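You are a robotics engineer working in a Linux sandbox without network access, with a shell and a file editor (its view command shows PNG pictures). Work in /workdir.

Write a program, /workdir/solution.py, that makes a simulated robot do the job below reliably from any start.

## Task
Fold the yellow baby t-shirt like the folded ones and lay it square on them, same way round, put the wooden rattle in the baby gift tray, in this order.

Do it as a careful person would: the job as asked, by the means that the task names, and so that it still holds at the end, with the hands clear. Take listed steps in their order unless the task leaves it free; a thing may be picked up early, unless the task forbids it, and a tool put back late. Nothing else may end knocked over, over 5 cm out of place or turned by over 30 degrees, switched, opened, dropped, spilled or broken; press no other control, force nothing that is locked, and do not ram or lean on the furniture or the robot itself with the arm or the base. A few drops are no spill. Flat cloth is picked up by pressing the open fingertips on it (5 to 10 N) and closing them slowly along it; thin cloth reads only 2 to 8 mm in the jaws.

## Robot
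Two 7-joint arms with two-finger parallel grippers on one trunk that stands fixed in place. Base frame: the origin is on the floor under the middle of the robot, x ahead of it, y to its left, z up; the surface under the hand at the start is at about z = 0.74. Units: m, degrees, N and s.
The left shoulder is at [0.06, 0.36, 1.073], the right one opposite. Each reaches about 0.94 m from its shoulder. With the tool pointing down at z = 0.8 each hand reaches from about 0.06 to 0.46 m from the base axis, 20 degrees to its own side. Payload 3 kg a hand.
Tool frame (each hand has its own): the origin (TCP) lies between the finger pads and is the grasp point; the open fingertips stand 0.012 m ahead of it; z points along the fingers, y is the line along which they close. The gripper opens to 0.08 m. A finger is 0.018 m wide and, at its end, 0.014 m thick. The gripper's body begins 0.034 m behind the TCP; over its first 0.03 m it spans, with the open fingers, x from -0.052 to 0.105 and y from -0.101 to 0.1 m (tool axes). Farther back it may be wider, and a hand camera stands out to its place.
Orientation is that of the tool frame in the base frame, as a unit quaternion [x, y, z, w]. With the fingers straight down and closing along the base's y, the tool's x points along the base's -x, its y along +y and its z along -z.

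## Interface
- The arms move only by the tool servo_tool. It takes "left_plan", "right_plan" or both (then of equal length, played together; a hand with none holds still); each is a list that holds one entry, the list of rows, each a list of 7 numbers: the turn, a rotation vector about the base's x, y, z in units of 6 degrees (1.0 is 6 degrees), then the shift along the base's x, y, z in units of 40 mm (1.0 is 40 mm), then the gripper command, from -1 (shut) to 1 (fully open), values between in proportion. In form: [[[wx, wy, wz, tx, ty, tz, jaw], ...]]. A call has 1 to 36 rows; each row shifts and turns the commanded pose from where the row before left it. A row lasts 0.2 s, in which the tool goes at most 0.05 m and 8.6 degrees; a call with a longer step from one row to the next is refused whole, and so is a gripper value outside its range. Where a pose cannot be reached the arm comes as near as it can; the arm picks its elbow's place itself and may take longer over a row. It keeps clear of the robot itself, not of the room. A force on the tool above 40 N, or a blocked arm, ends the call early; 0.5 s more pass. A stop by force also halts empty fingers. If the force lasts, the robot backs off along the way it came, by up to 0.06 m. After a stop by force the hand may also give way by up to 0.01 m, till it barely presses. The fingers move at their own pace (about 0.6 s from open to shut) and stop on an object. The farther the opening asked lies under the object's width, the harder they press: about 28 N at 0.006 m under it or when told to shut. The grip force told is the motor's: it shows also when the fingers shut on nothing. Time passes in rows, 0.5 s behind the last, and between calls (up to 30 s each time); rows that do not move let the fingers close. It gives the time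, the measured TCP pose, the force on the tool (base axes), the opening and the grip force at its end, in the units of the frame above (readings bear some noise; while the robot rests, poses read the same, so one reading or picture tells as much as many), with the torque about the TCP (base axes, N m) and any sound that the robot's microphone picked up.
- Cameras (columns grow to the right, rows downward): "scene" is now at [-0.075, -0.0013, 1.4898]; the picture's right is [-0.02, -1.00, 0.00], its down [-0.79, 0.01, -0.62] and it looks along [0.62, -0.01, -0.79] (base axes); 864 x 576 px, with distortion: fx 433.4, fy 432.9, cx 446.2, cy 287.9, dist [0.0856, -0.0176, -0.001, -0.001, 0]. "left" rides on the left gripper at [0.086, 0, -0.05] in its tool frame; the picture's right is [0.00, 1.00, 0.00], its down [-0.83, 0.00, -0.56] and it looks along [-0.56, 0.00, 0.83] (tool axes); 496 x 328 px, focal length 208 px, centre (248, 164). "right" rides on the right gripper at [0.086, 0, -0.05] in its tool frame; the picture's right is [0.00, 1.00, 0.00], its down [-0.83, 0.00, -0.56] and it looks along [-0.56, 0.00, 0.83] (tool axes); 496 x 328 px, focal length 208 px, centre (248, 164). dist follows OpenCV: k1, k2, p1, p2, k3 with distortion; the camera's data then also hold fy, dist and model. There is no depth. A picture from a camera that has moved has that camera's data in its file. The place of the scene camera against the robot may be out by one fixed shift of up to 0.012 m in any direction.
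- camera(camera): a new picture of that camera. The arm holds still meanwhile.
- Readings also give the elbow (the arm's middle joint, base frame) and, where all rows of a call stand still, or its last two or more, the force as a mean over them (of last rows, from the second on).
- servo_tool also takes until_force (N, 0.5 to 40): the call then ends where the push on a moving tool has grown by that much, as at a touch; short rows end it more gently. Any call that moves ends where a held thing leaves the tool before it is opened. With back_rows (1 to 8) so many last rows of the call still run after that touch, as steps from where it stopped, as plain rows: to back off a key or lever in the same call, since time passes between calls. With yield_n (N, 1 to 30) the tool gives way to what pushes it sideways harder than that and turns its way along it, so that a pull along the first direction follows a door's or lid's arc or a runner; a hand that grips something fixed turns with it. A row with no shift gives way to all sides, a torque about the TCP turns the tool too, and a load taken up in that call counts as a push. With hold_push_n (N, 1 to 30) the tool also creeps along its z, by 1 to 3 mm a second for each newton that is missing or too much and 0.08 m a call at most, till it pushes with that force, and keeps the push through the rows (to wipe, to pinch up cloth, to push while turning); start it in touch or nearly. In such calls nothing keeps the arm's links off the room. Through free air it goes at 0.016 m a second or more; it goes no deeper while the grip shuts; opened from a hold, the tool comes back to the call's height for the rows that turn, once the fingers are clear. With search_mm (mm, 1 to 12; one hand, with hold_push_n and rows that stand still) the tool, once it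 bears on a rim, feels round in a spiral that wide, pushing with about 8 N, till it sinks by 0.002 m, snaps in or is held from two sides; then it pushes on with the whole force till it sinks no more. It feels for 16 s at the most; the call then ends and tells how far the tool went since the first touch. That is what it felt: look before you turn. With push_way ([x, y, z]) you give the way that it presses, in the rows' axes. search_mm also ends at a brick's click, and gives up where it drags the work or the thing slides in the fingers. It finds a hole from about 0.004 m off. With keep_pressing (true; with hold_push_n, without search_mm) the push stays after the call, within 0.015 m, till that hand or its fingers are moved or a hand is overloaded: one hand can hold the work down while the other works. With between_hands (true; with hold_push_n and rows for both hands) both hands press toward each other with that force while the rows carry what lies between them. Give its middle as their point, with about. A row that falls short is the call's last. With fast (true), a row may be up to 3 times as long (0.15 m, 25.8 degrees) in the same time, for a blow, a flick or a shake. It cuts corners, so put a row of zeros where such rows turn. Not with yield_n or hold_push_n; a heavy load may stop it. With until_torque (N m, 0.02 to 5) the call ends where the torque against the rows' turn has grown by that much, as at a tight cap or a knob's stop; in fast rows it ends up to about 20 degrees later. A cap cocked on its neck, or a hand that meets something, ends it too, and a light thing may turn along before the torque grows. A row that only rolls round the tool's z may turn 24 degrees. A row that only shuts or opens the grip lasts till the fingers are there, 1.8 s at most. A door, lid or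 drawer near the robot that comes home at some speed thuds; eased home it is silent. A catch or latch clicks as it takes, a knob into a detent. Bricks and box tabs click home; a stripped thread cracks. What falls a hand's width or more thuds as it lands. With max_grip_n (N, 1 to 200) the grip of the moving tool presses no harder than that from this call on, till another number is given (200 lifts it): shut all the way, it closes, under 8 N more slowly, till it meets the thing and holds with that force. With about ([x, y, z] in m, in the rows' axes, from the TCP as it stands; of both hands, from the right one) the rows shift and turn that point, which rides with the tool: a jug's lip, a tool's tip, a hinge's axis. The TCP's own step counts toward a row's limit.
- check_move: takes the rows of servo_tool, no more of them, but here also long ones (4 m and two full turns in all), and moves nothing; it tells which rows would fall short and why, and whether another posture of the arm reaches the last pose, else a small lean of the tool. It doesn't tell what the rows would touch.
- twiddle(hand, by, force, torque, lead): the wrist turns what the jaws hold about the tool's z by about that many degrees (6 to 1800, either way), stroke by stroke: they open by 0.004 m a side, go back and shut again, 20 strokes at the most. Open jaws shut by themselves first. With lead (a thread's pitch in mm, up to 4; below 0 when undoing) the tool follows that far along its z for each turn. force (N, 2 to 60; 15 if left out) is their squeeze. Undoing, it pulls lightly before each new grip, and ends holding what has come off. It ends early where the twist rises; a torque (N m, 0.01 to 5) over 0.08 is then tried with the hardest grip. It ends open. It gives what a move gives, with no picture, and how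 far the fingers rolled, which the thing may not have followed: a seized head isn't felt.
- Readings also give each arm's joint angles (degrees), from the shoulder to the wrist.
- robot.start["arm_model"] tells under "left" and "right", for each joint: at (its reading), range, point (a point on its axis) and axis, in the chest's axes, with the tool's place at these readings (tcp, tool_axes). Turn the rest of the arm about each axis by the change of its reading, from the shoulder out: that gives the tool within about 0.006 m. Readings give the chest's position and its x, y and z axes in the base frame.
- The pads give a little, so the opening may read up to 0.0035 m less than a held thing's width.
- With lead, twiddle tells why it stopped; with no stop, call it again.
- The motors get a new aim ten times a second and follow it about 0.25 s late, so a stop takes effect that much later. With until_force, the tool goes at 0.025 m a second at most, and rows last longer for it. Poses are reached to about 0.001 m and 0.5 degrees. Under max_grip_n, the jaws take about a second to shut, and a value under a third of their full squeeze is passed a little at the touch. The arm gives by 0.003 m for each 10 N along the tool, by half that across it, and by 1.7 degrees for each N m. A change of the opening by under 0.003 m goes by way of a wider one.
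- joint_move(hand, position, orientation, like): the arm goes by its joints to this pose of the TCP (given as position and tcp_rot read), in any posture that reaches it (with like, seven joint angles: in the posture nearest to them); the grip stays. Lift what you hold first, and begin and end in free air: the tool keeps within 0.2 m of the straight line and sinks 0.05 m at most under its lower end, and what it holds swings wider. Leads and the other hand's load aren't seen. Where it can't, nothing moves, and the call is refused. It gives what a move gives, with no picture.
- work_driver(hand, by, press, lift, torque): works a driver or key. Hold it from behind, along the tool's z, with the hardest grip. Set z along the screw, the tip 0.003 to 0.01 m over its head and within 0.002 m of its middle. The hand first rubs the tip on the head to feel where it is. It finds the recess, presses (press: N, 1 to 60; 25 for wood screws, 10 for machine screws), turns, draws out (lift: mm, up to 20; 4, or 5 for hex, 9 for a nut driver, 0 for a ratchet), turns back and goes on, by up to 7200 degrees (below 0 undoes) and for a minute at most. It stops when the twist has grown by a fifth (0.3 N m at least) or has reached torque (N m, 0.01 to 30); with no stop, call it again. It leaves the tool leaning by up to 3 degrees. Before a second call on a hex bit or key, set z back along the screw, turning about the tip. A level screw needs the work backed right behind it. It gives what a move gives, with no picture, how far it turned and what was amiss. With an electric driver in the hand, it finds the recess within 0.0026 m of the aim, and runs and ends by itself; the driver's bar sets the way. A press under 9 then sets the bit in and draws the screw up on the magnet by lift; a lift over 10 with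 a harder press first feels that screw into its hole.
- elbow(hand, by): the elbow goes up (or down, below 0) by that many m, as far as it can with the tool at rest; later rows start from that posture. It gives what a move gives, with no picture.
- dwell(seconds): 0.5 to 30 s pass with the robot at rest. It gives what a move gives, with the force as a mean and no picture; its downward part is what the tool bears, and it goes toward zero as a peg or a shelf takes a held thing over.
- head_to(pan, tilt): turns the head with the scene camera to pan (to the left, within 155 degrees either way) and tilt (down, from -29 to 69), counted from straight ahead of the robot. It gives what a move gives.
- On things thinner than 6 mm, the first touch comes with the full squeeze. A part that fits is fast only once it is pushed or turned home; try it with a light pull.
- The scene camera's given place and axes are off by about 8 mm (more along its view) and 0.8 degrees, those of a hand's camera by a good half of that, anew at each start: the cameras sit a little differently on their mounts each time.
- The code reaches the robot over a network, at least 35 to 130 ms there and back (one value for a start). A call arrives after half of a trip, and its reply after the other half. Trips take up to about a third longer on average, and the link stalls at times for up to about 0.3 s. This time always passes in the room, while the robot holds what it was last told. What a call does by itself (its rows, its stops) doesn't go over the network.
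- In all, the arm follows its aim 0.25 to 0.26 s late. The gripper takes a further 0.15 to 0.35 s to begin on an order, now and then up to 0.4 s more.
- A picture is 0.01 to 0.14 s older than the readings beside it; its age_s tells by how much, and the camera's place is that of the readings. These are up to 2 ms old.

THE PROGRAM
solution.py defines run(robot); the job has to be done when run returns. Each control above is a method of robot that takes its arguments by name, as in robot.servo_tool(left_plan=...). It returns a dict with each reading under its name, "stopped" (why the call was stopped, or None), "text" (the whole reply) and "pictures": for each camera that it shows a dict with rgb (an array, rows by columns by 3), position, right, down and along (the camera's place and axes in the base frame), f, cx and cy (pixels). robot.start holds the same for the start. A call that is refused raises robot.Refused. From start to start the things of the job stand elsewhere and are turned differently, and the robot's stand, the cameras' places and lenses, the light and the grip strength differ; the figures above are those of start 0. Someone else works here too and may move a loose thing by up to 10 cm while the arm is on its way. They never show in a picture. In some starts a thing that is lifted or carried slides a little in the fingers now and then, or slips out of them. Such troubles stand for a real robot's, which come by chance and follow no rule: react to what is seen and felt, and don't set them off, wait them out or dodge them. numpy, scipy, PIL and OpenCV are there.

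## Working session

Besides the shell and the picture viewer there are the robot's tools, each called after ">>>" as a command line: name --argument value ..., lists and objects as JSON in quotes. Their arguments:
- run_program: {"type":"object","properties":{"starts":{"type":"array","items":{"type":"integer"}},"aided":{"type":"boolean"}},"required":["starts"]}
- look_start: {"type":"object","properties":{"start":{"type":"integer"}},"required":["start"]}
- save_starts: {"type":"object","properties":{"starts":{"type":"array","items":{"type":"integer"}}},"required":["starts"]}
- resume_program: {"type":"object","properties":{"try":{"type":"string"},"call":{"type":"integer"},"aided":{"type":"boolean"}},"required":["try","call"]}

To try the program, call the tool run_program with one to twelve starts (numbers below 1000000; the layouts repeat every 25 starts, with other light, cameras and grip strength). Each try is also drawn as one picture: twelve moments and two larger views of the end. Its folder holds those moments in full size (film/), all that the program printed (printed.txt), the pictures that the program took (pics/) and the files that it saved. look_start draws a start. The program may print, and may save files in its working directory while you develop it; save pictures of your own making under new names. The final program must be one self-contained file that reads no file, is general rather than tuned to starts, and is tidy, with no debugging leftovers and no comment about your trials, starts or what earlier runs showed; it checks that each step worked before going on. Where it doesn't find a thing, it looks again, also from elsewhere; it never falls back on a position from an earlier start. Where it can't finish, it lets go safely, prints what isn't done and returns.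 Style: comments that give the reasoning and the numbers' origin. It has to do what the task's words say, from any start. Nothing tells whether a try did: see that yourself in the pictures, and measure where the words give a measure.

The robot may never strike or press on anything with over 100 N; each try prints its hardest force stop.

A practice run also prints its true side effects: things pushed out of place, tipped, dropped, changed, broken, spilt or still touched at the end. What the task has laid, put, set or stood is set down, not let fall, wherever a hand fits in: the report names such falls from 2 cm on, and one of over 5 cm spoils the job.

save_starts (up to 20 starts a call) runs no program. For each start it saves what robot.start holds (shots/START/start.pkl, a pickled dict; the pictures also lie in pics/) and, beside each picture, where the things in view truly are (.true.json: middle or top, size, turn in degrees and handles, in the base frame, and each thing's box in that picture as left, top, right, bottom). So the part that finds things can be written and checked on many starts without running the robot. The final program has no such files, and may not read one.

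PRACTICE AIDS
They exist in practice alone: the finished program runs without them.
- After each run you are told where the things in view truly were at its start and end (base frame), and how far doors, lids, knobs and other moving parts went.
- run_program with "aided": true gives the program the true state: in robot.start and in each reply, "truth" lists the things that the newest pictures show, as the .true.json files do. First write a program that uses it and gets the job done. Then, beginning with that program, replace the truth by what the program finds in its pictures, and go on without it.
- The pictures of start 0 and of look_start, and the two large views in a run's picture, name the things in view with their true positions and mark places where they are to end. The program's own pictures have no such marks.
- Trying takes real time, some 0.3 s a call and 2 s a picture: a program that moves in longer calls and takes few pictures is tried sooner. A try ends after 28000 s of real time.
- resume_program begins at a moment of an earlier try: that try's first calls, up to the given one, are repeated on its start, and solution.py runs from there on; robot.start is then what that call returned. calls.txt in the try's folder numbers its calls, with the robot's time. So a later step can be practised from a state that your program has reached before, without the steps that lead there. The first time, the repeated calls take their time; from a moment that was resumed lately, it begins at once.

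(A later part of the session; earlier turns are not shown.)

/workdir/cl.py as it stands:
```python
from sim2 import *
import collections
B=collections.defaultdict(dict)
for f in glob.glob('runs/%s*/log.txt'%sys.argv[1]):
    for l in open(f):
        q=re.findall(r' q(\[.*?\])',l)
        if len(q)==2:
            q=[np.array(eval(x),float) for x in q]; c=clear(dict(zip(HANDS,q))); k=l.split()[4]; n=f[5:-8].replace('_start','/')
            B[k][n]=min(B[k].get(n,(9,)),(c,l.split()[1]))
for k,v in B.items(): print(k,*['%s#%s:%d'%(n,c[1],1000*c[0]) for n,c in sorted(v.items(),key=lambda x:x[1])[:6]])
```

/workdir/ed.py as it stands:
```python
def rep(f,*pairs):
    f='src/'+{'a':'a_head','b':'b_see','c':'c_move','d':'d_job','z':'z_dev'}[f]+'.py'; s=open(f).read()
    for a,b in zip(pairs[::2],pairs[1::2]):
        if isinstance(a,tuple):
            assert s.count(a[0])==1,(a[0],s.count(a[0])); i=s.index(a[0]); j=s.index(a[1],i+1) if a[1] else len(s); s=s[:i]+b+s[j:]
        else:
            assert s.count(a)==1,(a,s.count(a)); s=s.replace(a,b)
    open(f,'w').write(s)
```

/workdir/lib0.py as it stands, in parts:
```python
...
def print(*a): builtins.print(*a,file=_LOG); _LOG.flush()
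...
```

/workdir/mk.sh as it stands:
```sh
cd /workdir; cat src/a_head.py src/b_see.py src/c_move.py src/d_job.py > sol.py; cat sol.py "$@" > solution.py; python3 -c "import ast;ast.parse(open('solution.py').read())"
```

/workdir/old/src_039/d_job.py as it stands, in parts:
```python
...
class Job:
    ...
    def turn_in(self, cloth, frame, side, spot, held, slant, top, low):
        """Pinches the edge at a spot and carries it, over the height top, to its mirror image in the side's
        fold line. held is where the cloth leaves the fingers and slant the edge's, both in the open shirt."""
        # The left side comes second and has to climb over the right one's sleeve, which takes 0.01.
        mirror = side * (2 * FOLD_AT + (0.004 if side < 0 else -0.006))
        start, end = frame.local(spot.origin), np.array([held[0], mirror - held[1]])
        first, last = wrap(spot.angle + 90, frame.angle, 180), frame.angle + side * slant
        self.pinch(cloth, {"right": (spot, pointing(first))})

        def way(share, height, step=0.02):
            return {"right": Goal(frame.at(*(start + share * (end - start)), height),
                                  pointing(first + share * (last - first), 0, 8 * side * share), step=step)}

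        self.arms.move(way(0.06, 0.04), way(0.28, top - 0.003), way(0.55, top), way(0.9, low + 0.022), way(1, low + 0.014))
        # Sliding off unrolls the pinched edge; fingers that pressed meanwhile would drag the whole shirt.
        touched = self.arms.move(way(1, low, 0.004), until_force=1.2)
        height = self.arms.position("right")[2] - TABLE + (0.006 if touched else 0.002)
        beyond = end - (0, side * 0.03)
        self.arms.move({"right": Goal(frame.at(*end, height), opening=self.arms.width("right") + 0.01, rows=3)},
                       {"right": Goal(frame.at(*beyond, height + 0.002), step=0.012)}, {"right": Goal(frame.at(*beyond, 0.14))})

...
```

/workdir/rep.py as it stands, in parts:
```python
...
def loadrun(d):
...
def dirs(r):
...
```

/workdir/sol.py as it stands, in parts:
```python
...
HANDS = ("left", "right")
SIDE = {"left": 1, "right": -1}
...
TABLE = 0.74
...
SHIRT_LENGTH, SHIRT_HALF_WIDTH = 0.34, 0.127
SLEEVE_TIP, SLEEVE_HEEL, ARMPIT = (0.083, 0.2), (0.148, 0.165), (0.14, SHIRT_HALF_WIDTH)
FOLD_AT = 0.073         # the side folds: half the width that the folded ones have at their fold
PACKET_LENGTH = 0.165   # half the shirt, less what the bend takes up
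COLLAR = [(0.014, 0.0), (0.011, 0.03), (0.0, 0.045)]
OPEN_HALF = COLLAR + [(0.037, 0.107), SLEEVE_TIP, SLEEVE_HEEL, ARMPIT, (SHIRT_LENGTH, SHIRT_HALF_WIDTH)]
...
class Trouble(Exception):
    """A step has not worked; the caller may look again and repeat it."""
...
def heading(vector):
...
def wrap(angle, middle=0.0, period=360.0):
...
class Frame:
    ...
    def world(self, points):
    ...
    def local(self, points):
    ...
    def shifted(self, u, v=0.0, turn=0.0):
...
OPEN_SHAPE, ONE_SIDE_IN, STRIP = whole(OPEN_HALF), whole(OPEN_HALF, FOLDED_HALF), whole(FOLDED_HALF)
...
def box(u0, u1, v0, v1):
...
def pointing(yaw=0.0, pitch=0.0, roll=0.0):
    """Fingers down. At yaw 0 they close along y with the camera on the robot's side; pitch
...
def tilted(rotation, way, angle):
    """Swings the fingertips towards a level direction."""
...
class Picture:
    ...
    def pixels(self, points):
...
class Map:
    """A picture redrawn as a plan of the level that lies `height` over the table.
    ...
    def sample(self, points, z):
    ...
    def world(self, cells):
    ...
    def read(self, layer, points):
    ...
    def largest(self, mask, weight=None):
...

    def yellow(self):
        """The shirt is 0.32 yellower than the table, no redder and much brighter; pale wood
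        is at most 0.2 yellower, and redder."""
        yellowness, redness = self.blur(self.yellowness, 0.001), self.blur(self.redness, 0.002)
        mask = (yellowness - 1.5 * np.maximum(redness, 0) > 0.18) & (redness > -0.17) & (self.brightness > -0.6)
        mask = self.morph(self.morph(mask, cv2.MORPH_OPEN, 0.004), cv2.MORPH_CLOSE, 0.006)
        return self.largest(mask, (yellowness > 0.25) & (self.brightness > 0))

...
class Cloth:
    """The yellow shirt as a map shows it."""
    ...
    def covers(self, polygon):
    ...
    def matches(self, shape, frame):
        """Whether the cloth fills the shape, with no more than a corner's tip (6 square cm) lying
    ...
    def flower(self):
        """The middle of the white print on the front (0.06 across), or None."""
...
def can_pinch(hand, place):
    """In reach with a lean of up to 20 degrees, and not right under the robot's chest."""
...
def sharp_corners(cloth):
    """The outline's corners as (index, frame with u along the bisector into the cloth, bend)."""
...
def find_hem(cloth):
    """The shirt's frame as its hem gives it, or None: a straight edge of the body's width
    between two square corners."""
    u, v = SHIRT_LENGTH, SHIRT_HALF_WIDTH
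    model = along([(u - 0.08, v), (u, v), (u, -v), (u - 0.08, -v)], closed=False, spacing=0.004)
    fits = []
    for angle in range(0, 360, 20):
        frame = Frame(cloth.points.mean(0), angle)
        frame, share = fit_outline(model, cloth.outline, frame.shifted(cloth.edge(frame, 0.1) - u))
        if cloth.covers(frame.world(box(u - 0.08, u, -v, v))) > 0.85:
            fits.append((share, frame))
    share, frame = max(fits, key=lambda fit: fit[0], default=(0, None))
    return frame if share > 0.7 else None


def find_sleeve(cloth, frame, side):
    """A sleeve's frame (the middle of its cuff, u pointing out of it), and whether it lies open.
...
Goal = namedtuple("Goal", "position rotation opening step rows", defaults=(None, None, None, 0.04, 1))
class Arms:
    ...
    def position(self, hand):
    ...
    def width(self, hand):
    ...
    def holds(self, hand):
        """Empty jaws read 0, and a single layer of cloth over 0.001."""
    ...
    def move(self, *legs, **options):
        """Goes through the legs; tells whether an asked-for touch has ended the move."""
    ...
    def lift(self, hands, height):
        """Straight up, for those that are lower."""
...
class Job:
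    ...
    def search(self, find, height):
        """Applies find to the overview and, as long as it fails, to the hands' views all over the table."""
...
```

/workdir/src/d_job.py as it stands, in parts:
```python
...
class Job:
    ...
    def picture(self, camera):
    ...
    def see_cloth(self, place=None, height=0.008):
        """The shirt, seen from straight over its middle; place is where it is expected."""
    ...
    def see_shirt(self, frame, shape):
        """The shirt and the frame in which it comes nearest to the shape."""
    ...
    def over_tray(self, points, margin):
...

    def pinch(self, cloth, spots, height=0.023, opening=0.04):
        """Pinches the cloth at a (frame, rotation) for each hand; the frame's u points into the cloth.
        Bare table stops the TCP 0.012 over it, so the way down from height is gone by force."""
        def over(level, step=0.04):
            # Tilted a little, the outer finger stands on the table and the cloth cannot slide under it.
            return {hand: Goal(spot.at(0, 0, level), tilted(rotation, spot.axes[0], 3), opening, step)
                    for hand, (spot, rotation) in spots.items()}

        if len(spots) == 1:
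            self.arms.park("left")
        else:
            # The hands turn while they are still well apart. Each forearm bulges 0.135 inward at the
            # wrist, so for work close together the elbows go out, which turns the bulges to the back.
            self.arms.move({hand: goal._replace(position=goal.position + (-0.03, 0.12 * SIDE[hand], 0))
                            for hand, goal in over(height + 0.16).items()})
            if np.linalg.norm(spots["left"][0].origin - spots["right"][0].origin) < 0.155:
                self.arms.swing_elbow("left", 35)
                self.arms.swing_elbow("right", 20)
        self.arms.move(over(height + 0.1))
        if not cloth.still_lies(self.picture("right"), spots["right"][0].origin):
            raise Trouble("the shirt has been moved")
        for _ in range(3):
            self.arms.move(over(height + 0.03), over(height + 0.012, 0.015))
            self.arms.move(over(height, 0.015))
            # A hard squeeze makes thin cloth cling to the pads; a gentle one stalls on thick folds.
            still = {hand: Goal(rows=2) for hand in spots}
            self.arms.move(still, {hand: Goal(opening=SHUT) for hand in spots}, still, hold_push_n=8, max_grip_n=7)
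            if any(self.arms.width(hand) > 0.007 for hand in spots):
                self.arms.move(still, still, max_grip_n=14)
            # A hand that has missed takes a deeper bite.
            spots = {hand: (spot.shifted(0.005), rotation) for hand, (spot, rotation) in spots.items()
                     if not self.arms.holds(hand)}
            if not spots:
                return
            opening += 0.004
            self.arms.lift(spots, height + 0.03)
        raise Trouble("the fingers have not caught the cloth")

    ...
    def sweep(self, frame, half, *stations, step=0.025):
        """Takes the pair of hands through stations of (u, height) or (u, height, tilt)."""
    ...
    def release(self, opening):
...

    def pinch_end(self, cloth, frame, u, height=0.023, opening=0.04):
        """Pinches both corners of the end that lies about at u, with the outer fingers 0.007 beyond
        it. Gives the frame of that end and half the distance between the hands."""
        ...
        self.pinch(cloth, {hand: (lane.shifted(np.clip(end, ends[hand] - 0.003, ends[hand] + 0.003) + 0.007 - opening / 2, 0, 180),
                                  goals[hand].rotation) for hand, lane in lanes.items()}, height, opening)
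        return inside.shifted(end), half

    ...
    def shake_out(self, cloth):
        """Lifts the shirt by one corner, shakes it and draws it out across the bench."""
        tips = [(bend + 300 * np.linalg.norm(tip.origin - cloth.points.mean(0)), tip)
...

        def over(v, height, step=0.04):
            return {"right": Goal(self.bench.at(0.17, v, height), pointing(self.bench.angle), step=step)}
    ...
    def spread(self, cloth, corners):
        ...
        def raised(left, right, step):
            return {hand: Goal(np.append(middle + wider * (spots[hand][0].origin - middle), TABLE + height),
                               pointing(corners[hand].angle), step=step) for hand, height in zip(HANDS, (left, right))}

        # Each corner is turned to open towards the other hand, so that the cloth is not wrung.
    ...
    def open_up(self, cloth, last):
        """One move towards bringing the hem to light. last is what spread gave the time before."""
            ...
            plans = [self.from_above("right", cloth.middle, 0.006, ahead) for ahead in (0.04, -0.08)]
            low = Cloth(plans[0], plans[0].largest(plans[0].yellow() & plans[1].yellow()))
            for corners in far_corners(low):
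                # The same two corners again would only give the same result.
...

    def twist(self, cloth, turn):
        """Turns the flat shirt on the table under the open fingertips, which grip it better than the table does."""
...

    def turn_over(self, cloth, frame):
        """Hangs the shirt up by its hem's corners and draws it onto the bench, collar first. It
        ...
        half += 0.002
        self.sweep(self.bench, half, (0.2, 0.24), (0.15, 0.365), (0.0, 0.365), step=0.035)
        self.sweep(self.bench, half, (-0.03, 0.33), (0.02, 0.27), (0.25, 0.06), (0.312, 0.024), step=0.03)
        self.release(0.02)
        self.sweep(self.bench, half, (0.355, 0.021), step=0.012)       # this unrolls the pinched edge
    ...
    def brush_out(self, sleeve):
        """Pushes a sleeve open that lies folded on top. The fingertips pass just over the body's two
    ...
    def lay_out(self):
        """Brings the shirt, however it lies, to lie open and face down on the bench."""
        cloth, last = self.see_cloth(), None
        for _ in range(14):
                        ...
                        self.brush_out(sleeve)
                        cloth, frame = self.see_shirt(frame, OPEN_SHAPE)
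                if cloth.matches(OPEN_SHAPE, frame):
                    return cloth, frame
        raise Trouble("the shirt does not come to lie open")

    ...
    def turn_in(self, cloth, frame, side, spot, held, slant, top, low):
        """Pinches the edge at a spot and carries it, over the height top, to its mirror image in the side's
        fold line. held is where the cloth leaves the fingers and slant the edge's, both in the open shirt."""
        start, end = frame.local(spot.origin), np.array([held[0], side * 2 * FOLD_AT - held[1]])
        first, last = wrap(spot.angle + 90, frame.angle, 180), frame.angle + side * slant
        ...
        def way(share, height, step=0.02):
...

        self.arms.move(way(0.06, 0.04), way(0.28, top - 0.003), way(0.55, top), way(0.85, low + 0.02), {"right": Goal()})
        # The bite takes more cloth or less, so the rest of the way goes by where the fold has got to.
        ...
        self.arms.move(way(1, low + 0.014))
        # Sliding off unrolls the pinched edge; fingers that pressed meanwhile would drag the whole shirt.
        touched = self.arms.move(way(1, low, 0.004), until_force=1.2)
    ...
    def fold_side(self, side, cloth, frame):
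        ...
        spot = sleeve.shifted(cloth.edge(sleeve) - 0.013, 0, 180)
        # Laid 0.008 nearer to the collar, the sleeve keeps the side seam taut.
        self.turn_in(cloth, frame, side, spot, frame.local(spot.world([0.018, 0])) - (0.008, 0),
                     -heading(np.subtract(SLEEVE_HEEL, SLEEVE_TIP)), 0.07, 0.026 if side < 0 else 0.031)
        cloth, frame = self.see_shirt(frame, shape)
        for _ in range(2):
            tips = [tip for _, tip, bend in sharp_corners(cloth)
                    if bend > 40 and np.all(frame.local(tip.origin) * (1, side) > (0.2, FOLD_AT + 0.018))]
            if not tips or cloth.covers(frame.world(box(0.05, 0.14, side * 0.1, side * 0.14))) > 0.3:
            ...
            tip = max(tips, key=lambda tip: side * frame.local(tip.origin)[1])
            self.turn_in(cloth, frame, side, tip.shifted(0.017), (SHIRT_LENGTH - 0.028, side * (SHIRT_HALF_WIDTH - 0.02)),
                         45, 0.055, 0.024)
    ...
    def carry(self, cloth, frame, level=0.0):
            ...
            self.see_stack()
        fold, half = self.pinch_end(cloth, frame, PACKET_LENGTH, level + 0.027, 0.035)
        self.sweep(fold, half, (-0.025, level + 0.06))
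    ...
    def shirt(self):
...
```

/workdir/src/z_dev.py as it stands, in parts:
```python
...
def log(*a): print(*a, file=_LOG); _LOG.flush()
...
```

View /workdir/v/c.jpg

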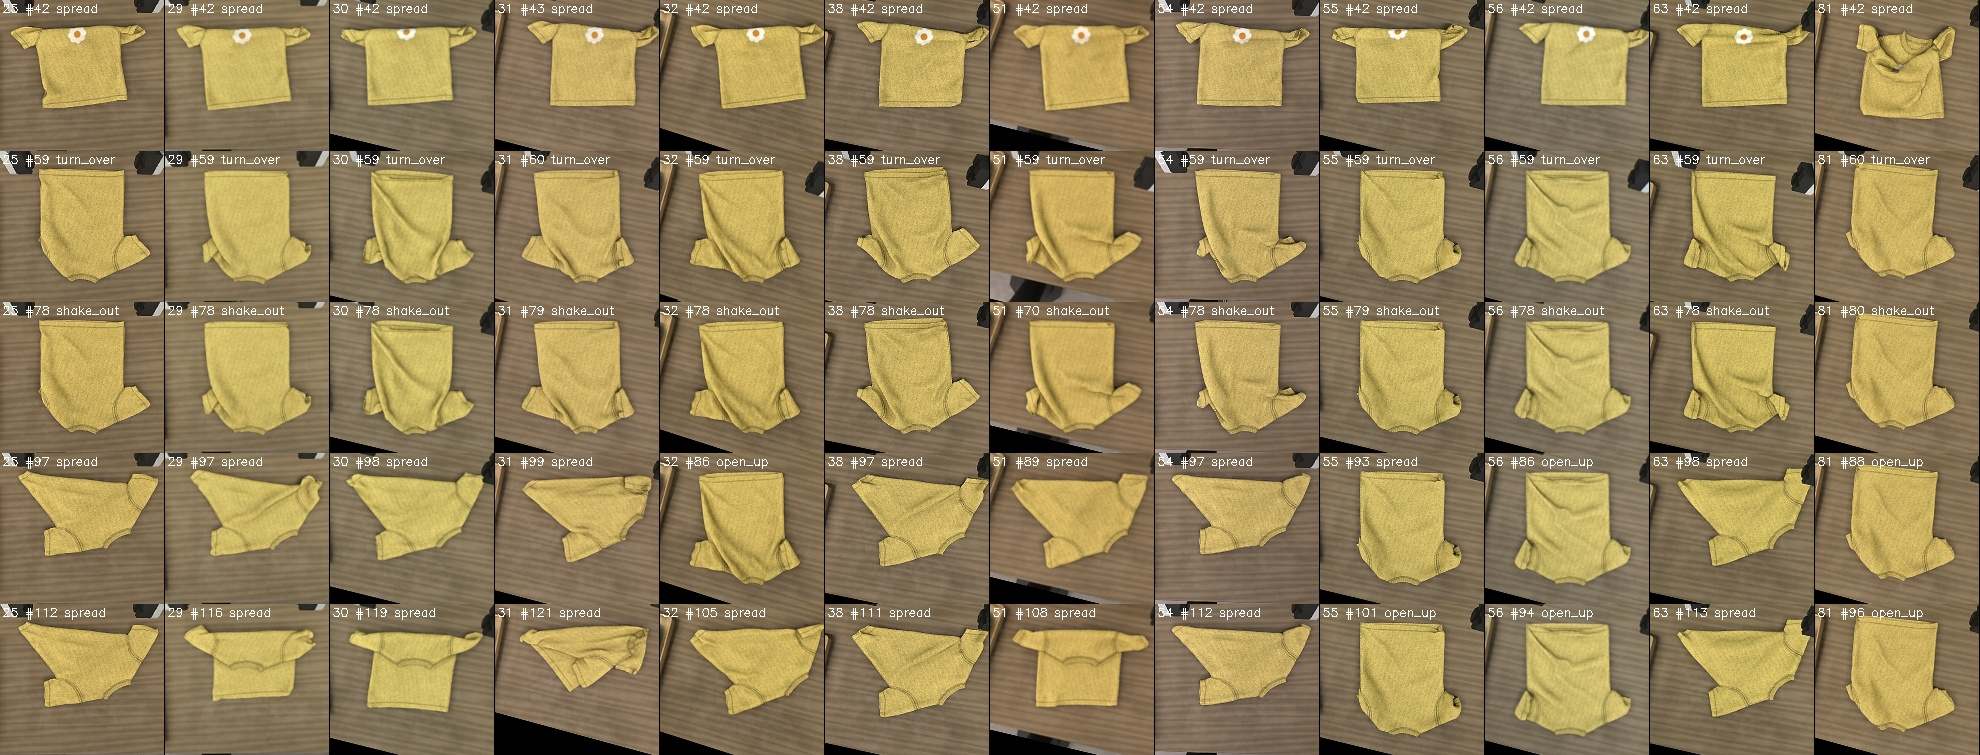

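View /workdir/v/b.jpg

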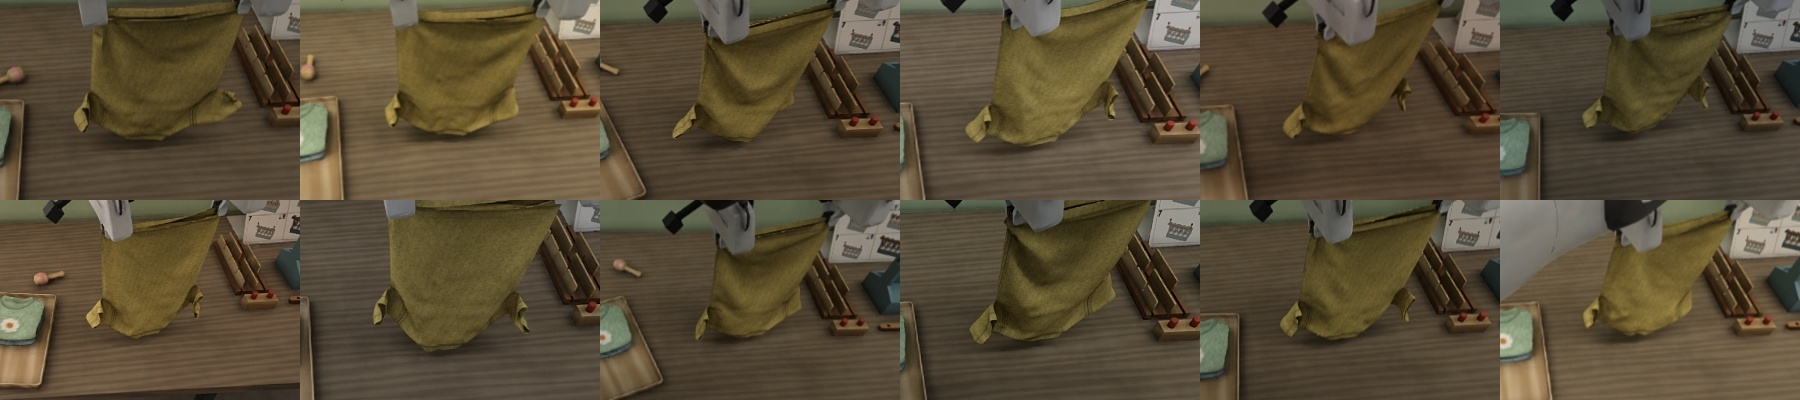

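```bash
cd /workdir && grep "^   \. 3[2-8] " runs/041_start81/log.txt | cut -c1-260; grep "^   \. 3[3-5] " runs/039_start31/log.txt | cut -c1-260; python3 cl.py 040 | cut -c1-200; cat > t16.py <<'E'
from rep import *
for d in dirs('041')[::3]:
    D=loadrun(d); o=[]
    for p in D['pics']:
        if p['cam']=='right' and 'pinch' not in p['tag']: o.append('%d:%s'%(p['n'],','.join('%d'%c for c in Map(p['P'],0,(0.5,0),0.01).wood)))
    print(d[-2:],*o)
E
python3 t16.py
```

```text
   . 32 t 34.3 spread/pinch | l [ 0.403 -0.176  0.763] F[-0.2, 0.4, 0.2] w0.0403 g0.0 q[37, 44, 20, 108, -41, 28, 89] | r [ 0.574 -0.259  0.763] F[-0.3, 0.1, -0.3] w0.04 g0.0 q[9, 31, 2, 127, 13, 28, 66]
   . 33 t 39.0 spread/pinch | l [ 0.405 -0.177  0.755] F[-0.3, -0.5, 7.8] w0.0043 g8.2 q[38, 45, 19, 107, -42, 27, 89] | r [ 0.573 -0.258  0.755] F[-0.5, -0.7, 9.2] w0.0042 g9.6 q[9, 32, 2, 127, 13, 26, 66]
   . 34 t 42.6 open_up/spread | l [ 0.387 -0.169  0.818] F[-0.4, 0.2, -1.2] w0.0042 g7.5 q[108, 53, -55, 107, 56, 53, 27] | r [ 0.585 -0.266  0.846] F[-0.1, 0.7, -0.2] w0.0041 g8.0 q[15, 19, -5, 130, 4, 31, 74]
   . 35 t 54.6 open_up/spread | l [ 0.393 -0.168  0.964] F[2.9, -1.9, 2.3] w0.0043 g7.7 q[116, 42, -69, 106, 44, 64, 31] | r [ 0.585 -0.266  1.119] F[-1.9, 0.3, -3.0] w0.0041 g9.2 q[16, -4, -5, 116, -1, 68, 78]
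   . 36 t 56.3 open_up/spread | l [ 0.451 -0.188  1.105] F[1.5, -0.9, -0.3] w0.0041 g6.9 q[101, 35, -64, 85, 37, 79, 8] | r [ 0.52  -0.426  1.103] F[0.2, 1.2, 0.8] w0.0042 g8.3 q[6, -19, -14, 135, -3, 59, 70]
   . 37 t 57.7 open_up/spread | l [ 0.451 -0.177  1.101] F[0.0, -0.5, 0.2] w0.0035 g13.2 q[103, 34, -66, 88, 37, 78, 7] | r [ 0.523 -0.437  1.101] F[0.4, 0.2, -0.7] w0.0037 g16.2 q[6, -18, -15, 134, -3, 58, 68]
   . 38 t 62.2 open_up/spread | l [ 0.611 -0.143  0.769] F[-0.3, 0.6, 0.0] w0.0035 g13.9 q[70, 70, -44, 70, 55, 60, -9] | r [ 0.678 -0.389  0.77 ] F[-0.4, -0.2, 0.7] w0.0037 g16.3 q[7, 39, -9, 113, 18, 24, 59]
   . 33 t 40.7 spread/pinch | l [ 0.402 -0.178  0.755] F[-0.6, -1.1, 7.0] w0.0045 g8.6 q[40, 44, 16, 108, -38, 26, 83] | r [ 0.574 -0.258  0.755] F[-0.4, 1.4, 8.8] w0.0047 g5.7 q[7, 33, 4, 124, -3, 31, -17]
   . 34 t 42.2 open_up/spread | l [ 0.389 -0.17   0.811] F[1.2, -0.5, 0.4] w0.0042 g8.0 q[33, 38, 26, 109, -27, 38, 73] | r [ 0.586 -0.264  0.846] F[-0.1, 0.9, -0.7] w0.0045 g4.8 q[7, 20, 3, 130, -3, 31, -17]
   . 35 t 44.8 open_up/spread | l [ 0.388 -0.172  0.97 ] F[0.4, -0.2, -0.7] w0.0042 g8.3 q[28, 22, 33, 108, -15, 54, 66] | r [ 0.587 -0.267  1.13 ] F[-0.2, -0.7, -0.2] w0.0045 g4.7 q[6, -4, 4, 115, 0, 70, -19]
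survey 040/62#10:304 040/61#1:306 040/53#1:307 040/51#1:307 040/64#1:308 040/63#1:309
survey/see_stack 040/57#14:680 040/64#14:682 040/50#14:682 040/55#14:682 040/54#14:683 040/62#14:683
spread/pinch 040/56#29:15 040/57#33:16 040/64#32:21 040/61#33:24 040/53#32:25 040/62#33:25
open_up/spread 040/62#34:-7 040/57#34:-2 040/53#34:2 040/56#34:6 040/61#34:11 040/64#34:15
turn_over/pinch 040/53#48:43 040/64#48:43 040/63#48:43 040/55#48:43 040/56#44:46 040/57#48:46
turn_over 040/63#54:30 040/56#128:34 040/55#54:37 040/52#51:38 040/57#49:43 040/54#51:43
fold_up/pinch 040/54#103:30 040/50#100:36 040/51#98:37 040/62#96:38 040/64#92:42 040/52#95:43
fold_up 040/50#101:34 040/52#98:43 040/54#104:47 040/51#99:52 040/62#101:54 040/63#118:56
carry/pinch 040/52#118:20 040/50#123:30 040/54#125:41 040/57#116:47 040/63#134:48 040/64#118:49
carry 040/53#122:-7 040/55#188:21 040/63#141:23 040/52#122:25 040/54#131:28 040/61#117:28
| 040/55#119:44 040/56#199:503
25 3:106,90,66 6:106,90,66 9:105,89,65 12:110,93,68 23:109,92,69 25:118,101,75 27:112,96,71 42:114,98,73 59:122,105,78 78:106,90,67 80:111,95,70 82:118,103,73 97:117,100,75 100:115,98,73 102:111,95,71 112:114,98,73
31 3:119,100,78 6:115,97,75 9:120,101,77 12:120,101,78 23:122,103,80 25:118,99,77 27:117,99,76 43:120,102,79 60:135,115,89 79:125,106,82 81:119,101,78 83:124,110,79 99:123,104,81 101:125,106,82 103:113,97,73 118:117,99,77 121:119,101,78
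51 3:100,82,61 6:101,83,61 9:100,82,60 12:106,87,64 23:109,90,67 25:104,85,63 27:105,87,65 42:109,91,68 59:98,82,60 70:111,92,68 72:109,90,67 74:108,92,67 89:115,95,72 91:106,87,65 93:116,97,73 108:99,82,61
56 3:89,80,64 6:86,78,62 9:77,69,54 12:83,74,58 23:97,88,70 25:100,90,72 27:90,81,65 42:94,85,69 59:98,89,71 78:91,83,66 80:99,90,72 82:93,90,65 86:97,87,70 88:103,93,74 90:101,100,69 94:99,90,71
```

```bash
cd /workdir && cat > p.py <<'E'
from ed import rep
rep('a','''            wood = np.median(colours[seen], axis=0)
''','''            # The shirt may fill half the view, but it is over 1.4 times as bright.
            wood = np.median(colours[seen & (colours[..., 1] < 1.3 * np.percentile(colours[seen, 1], 25))], axis=0)
''')
E
python3 p.py; bash mk.sh; cat > t16.py <<'E'
from rep import *
ims=[]
for n,k in ((25,105),(38,104),(55,86),(63,106)):
    D=loadrun('runs/041_start%d'%n); ps=[p for p in D['pics'] if p['n']<=k][-3:]
    L={int(l.split()[1]):np.array(re.search(r'\| r \[([^\]]*)\]',l).group(1).split(),float) for l in open('runs/041_start%d/log.txt'%n) if l.startswith('   .') and '| r [' in l}
    pl=[Map(p['P'],0.006,(0.55,-0.28),0.3) for p in ps[:2]]; c=Cloth(pl[0],pl[0].largest(pl[0].yellow()&pl[1].yellow()))
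    plan=Map(ps[2]['P'],0.006,L[k-1][:2],0.07,0.002,c.plan.wood); was=c.plan.read(c.mask,plan.points)>0.5
    rgb=plan.sample(plan.points,TABLE+0.006)[0][:,:,::-1].astype(np.uint8)
    m=np.dstack([plan.brightness<-0.6,was,plan.yellow()]).astype(np.uint8)*255
    ims+=[cv2.resize(ps[2]['data']['rgb'][:,:,::-1],(212,140))]+[cv2.resize(a[::-1,::-1],(140,140)) for a in (rgb,m)]
    print(np.percentile(plan.yellowness[was],[10,50,90]),np.percentile(plan.brightness[was],[10,50,90]),np.percentile(plan.yellowness[~was],[10,50,90]),np.percentile(plan.brightness[~was],[10,50,90]))
cv2.imwrite('v/b.jpg',np.hstack(ims))
E
python3 t16.py
```

```text
[0.29883606 0.32925925 0.37210946] [0.1471648  0.32870239 0.3915494 ] [-0.01121632  0.02045844  0.32850243] [-0.34327945 -0.19871011  0.33520812]
[0.30111422 0.32770172 0.37842939] [0.04931694 0.24472588 0.32141991] [-0.01786165  0.01365539  0.32015871] [-0.53805189 -0.24812055  0.22075906]
[0.33160476 0.35820001 0.40390642] [0.04199414 0.20370264 0.27956799] [-0.01623613  0.03238627  0.34592909] [-0.60108576 -0.28717142  0.27962427]
[0.31063774 0.34157291 0.38024637] [0.09761284 0.25451604 0.32066226] [-0.01617606  0.02259105  0.3457209 ] [-0.56943862 -0.24228491  0.24141771]Traceback (most recent call last):
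  File "/workdir/p.py", line 2, in <module>
    rep('a','''            wood = np.median(colours[seen], axis=0)
    ~~~^^^^^^^^^^^^^^^^^^^^^^^^^^^^^^^^^^^^^^^^^^^^^^^^^^^^^^^^^^^
    ''','''            # The shirt may fill half the view, but it is over 1.4 times as bright.
    ^^^^^^^^^^^^^^^^^^^^^^^^^^^^^^^^^^^^^^^^^^^^^^^^^^^^^^^^^^^^^^^^^^^^^^^^^^^^^^^^^^^^^^^^^^
                wood = np.median(colours[seen & (colours[..., 1] < 1.3 * np.percentile(colours[seen, 1], 25))], axis=0)
                ^^^^^^^^^^^^^^^^^^^^^^^^^^^^^^^^^^^^^^^^^^^^^^^^^^^^^^^^^^^^^^^^^^^^^^^^^^^^^^^^^^^^^^^^^^^^^^^^^^^^^^^
    ''')
    ^^^^
  File "/workdir/ed.py", line 7, in rep
    assert s.count(a)==1,(a,s.count(a)); s=s.replace(a,b)
           ^^^^^^^^^^^^^
AssertionError: ('            wood = np.median(colours[seen], axis=0)\n', 0)
```

View /workdir/v/b.jpg

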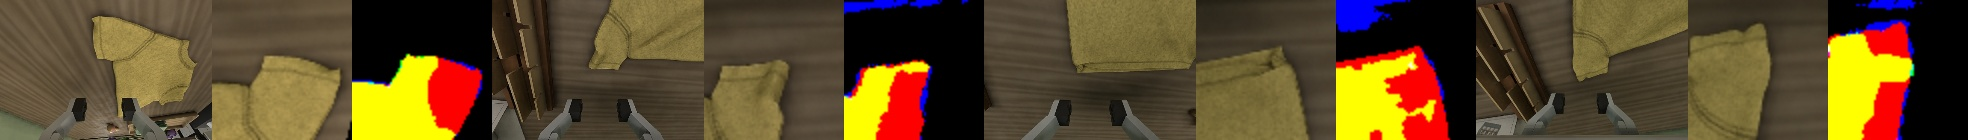

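```bash
cd /workdir && cat > p.py <<'E'
from ed import rep
rep('b','''            wood = np.median(colours[seen], axis=0)
''','''            # The shirt may fill half the view, but it is over 1.4 times as bright.
            wood = np.median(colours[seen & (colours[..., 1] < 1.3 * np.percentile(colours[seen, 1], 25))], axis=0)
''',
'''        if cloth.covers(frame.world(box(u - 0.08, u, -v, v))) > 0.85:
''','''        beside = max(cloth.covers(frame.world(box(u - 0.06, u, side * (v + 0.015), side * (v + 0.04)))) for side in (1, -1))
        if cloth.covers(frame.world(box(u - 0.08, u, -v, v))) > 0.85 and beside < 0.3:
''')
rep('d',
'''        Bare table stops the TCP 0.012 over it, so the way down from height is gone by force."""''',
'''        Bare table stops the TCP 0.012 over it, so the way down from height is gone by force. The cloth
        may lie higher by as much as doubt."""''',
'def pinch(self, cloth, spots, height=0.023, opening=0.04):','def pinch(self, cloth, spots, height=0.023, opening=0.04, bite=0.0, doubt=0.0):',
'self.arms.move(over(height + 0.1))','self.arms.move(over(height + 0.1 + doubt / 2))',
'''            self.arms.move(over(height + 0.03), over(height + 0.012, 0.015))
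            self.arms.move(over(height, 0.015))
''','''            self.arms.move(over(height + doubt + 0.03), over(height + doubt + 0.012, 0.015))
            self.arms.move(over(height, 0.015), until_force=10)
''',
'''                     if not self.arms.holds(hand)}
            if not spots:
                return
            opening += 0.004
            self.arms.lift(spots, height + 0.03)
''','''                     if not self.arms.holds(hand) or self.arms.width(hand) < bite}
            if not spots:
                return
            opening, bite = opening + 0.004, 0.0
            self.arms.move({hand: Goal(self.arms.position(hand) + (0, 0, 0.008)) for hand in spots},
                           {hand: Goal(opening=0.014, rows=3) for hand in spots})
            self.arms.lift(spots, height + doubt + 0.04)
''',
'def pinch_end(self, cloth, frame, u, height=0.023, opening=0.04):','def pinch_end(self, cloth, frame, u, height=0.023, opening=0.04, bite=0.0):',
'for hand, lane in lanes.items()}, height, opening)','for hand, lane in lanes.items()}, height, opening, bite)',
'level + 0.027, 0.035)','level + 0.027, 0.035, 0.0045)',
('        """Lifts the shirt by one corner, shakes','        def over(v, height'),
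'''        """Lifts the shirt by its leftmost corner, shakes it and draws it out to the right, which also
        makes its sides change places."""
        tips = [tip for _, tip, bend in sharp_corners(cloth) if bend > 35 and can_pinch("right", tip.origin)]
        if not tips:
            raise Trouble("the shirt lies out of reach")
        spot = max(tips, key=lambda tip: tip.origin[1] - self.over_tray(tip.origin, 0.03)).shifted(0.017)
        self.pinch(cloth, {"right": (spot, pointing(wrap(spot.angle + 90, 30, 180)))},
                   doubt=0.07 * self.over_tray(spot.origin, 0.1))

''',
'''                               pointing(corners[hand].angle), step=step) for hand, height in zip(HANDS, (left, right))}
''','''                               tilted(pointing(corners[hand].angle), middle - spots[hand][0].origin, 9), step=step)
                    for hand, height in zip(HANDS, (left, right))}
''',
'''            low = Cloth(plans[0], plans[0].largest(plans[0].yellow() & plans[1].yellow()))
''','''            low = Cloth(plans[0], plans[0].largest(plans[0].yellow() & (plans[1].yellow() | plans[1].hidden())))
''',
('    def twist(self','    def turn_over('),'',
('        self.sweep(self.bench, half, (0.2, 0.24)','        self.release(0.02)'),
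'''        # Hanging, each sleeve flops to the front or the back. Lifted from beyond, they trail to the
        # back, so they will not end up under the shirt.
        self.sweep(self.bench, half, (0.2, 0.17), (0.33, 0.22), (0.38, 0.28), (0.36, 0.38), step=0.03)
        self.sweep(self.bench, half, (-0.035, 0.38), step=0.035)
        self.sweep(self.bench, half, (-0.025, 0.335), (0.035, 0.27), (0.25, 0.06), (0.312, 0.024), step=0.03)
''',
('        cloth, last = self.see_cloth(), None','        raise Trouble("the shirt does not come to lie open")'),
'''        cloth, last, failed = self.see_cloth(), None, False
        for _ in range(12):
            frame = None if failed else find_hem(cloth)     # what has just failed is not tried again
            failed, turn = False, 90
            if frame and all(map(can_pinch, HANDS, sorted(frame.world(HEM), key=lambda corner: -corner[1]))):
                # Face up, the hem has to lie towards the robot, face down away from it. While a fold may
                # hide the print, either will do.
                face_up = cloth.flower() is not None
                sure = face_up or cloth.matches(OPEN_SHAPE, frame)
                turn = abs(wrap(self.bench.angle + 180 * face_up - frame.angle, 0, 360 if sure else 180))
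            if turn > 35:
                last = self.shake_out(cloth) if turn > 130 else self.open_up(cloth, last)
                cloth = self.see_cloth(self.spread_bench.world([0.2, 0]))
                continue
            cloth, frame = self.turn_over(cloth, frame)
            if cloth.flower() is None:
                for side in SIDE.values():
                    sleeve, is_open = find_sleeve(cloth, frame, side)
                    if not is_open and cloth.matches(OPEN_SHAPE, frame):
                        self.brush_out(sleeve)
                        cloth, frame = self.see_shirt(frame, OPEN_SHAPE)
                if cloth.matches(OPEN_SHAPE, frame):
                    return cloth, frame
                failed = True
''',
'side * 2 * FOLD_AT - held[1]])','side * (2 * FOLD_AT - 0.003) - held[1]])',
('way(0.55, top), way(0.85, low','        # Sliding off unrolls'),'way(0.55, top), way(0.9, low + 0.022), way(1, low + 0.014))\n',
('        # Laid 0.008 nearer to the collar','        cloth, frame = self.see_shirt(frame, shape)'),
'''        # Laid 0.008 nearer to the collar, the sleeve keeps the side seam taut. Lifted higher than
        # 0.8 of the flap's width, it would drag the shirt.
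        held = frame.local(spot.world([0.018, 0])) - (0.008, 0)
        self.turn_in(cloth, frame, side, spot, held, -heading(np.subtract(SLEEVE_HEEL, SLEEVE_TIP)),
                     np.clip(0.8 * (side * held[1] - FOLD_AT), 0.05, 0.07), 0.026 if side < 0 else 0.031)
''',
'(0.2, FOLD_AT + 0.018)','(0.2, FOLD_AT + 0.025)',
('        self.turn_in(cloth, frame, side, tip.shifted(0.017)','            cloth, frame = self.see_shirt'),
'''        spot = tip.shifted(0.017)
            self.turn_in(cloth, frame, side, spot, (SHIRT_LENGTH - 0.028, frame.local(spot.origin)[1] + side * 0.004), 45, 0.055, 0.024)
''')
rep('b','''    def yellow(self):''','''    def hidden(self):
        """What a hand's camera does not show: its open fingers fill the picture's lower corners."""
        x, y = self.picture.pixels(np.dstack([self.points, np.full(self.valid.shape, TABLE + self.height)]))
        return ~self.valid | (y > 220) & (np.abs(x - self.picture.data["cx"]) > 68)

    def yellow(self):''')
rep('a','COLLAR = [','HEM = [(SHIRT_LENGTH, SHIRT_HALF_WIDTH), (SHIRT_LENGTH, -SHIRT_HALF_WIDTH)]\nCOLLAR = [')
E
python3 p.py && sed -n '/def fold_side/,/def fold_up/p' src/d_job.py && grep -B3 -A3 "left the tool" runs/041_start51/log.txt | cut -c1-200
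```

```text
    def fold_side(self, side, cloth, frame):
        """Turns a side in by its cuff, and then its hem's corner if that has not come along."""
        shape = ONE_SIDE_IN if side < 0 else STRIP
        sleeve = find_sleeve(cloth, frame, side)[0].shifted(-0.06)
        spot = sleeve.shifted(cloth.edge(sleeve) - 0.013, 0, 180)
        # Laid 0.008 nearer to the collar, the sleeve keeps the side seam taut. Lifted higher than
        # 0.8 of the flap's width, it would drag the shirt.
        held = frame.local(spot.world([0.018, 0])) - (0.008, 0)
        self.turn_in(cloth, frame, side, spot, held, -heading(np.subtract(SLEEVE_HEEL, SLEEVE_TIP)),
                     np.clip(0.8 * (side * held[1] - FOLD_AT), 0.05, 0.07), 0.026 if side < 0 else 0.031)
        cloth, frame = self.see_shirt(frame, shape)
        for _ in range(2):
            tips = [tip for _, tip, bend in sharp_corners(cloth)
                    if bend > 40 and np.all(frame.local(tip.origin) * (1, side) > (0.2, FOLD_AT + 0.025))]
            if not tips or cloth.covers(frame.world(box(0.05, 0.14, side * 0.1, side * 0.14))) > 0.3:
                break       # nothing sticks out, or the sleeve itself still does
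            tip = max(tips, key=lambda tip: side * frame.local(tip.origin)[1])
            spot = tip.shifted(0.017)
            self.turn_in(cloth, frame, side, spot, (SHIRT_LENGTH - 0.028, frame.local(spot.origin)[1] + side * 0.004), 45, 0.055, 0.024)
            cloth, frame = self.see_shirt(frame, shape)
        return cloth, frame

    def fold_up(self, cloth, frame):
   . 63 t 119.4 shake_out/pinch | r [ 0.44  -0.078  0.776] F[0.0, 0.3, 0.3] w0.035 g0.1 q[39, 23, -3, 142, -2, 12, -60]
   . 64 t 125.9 shake_out/pinch | r [ 0.443 -0.078  0.757] F[0.4, 0.0, 7.3] w0.0 g2.7 q[39, 27, -3, 141, -3, 9, -60]
   . 65 t 127.1 shake_out/pinch | r [ 0.441 -0.078  0.795] F[-0.1, -0.4, 0.7] w0.0 g1.6 q[38, 20, -2, 143, -3, 14, -60]
TROUBLE 65 shake_out/pinch stopped in row 2 (right hand): the held thing left the tool; the commanded pose is now the measured one
  pinched 65 ('r', 0.7947, 0.0, 1.6)
   . 66 t 129.7  | l [0.448 0.5   1.039] F[-0.4, -0.1, -0.4] w0.0798 g0.1 q[-31, -22, 11, 146, 5, 56, -24] | r [ 0.441 -0.078  0.794] F[-0.7, 0.2, 0.8] w0.0299 g0.0 q[38, 20, -2, 143, -3, 14, -60]
   . 67 t 131.0  | r [ 0.441 -0.078  0.9  ] F[0.0, -0.4, 0.2] w0.0299 g0.0 q[37, 3, -1, 144, -3, 29, -61]
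```

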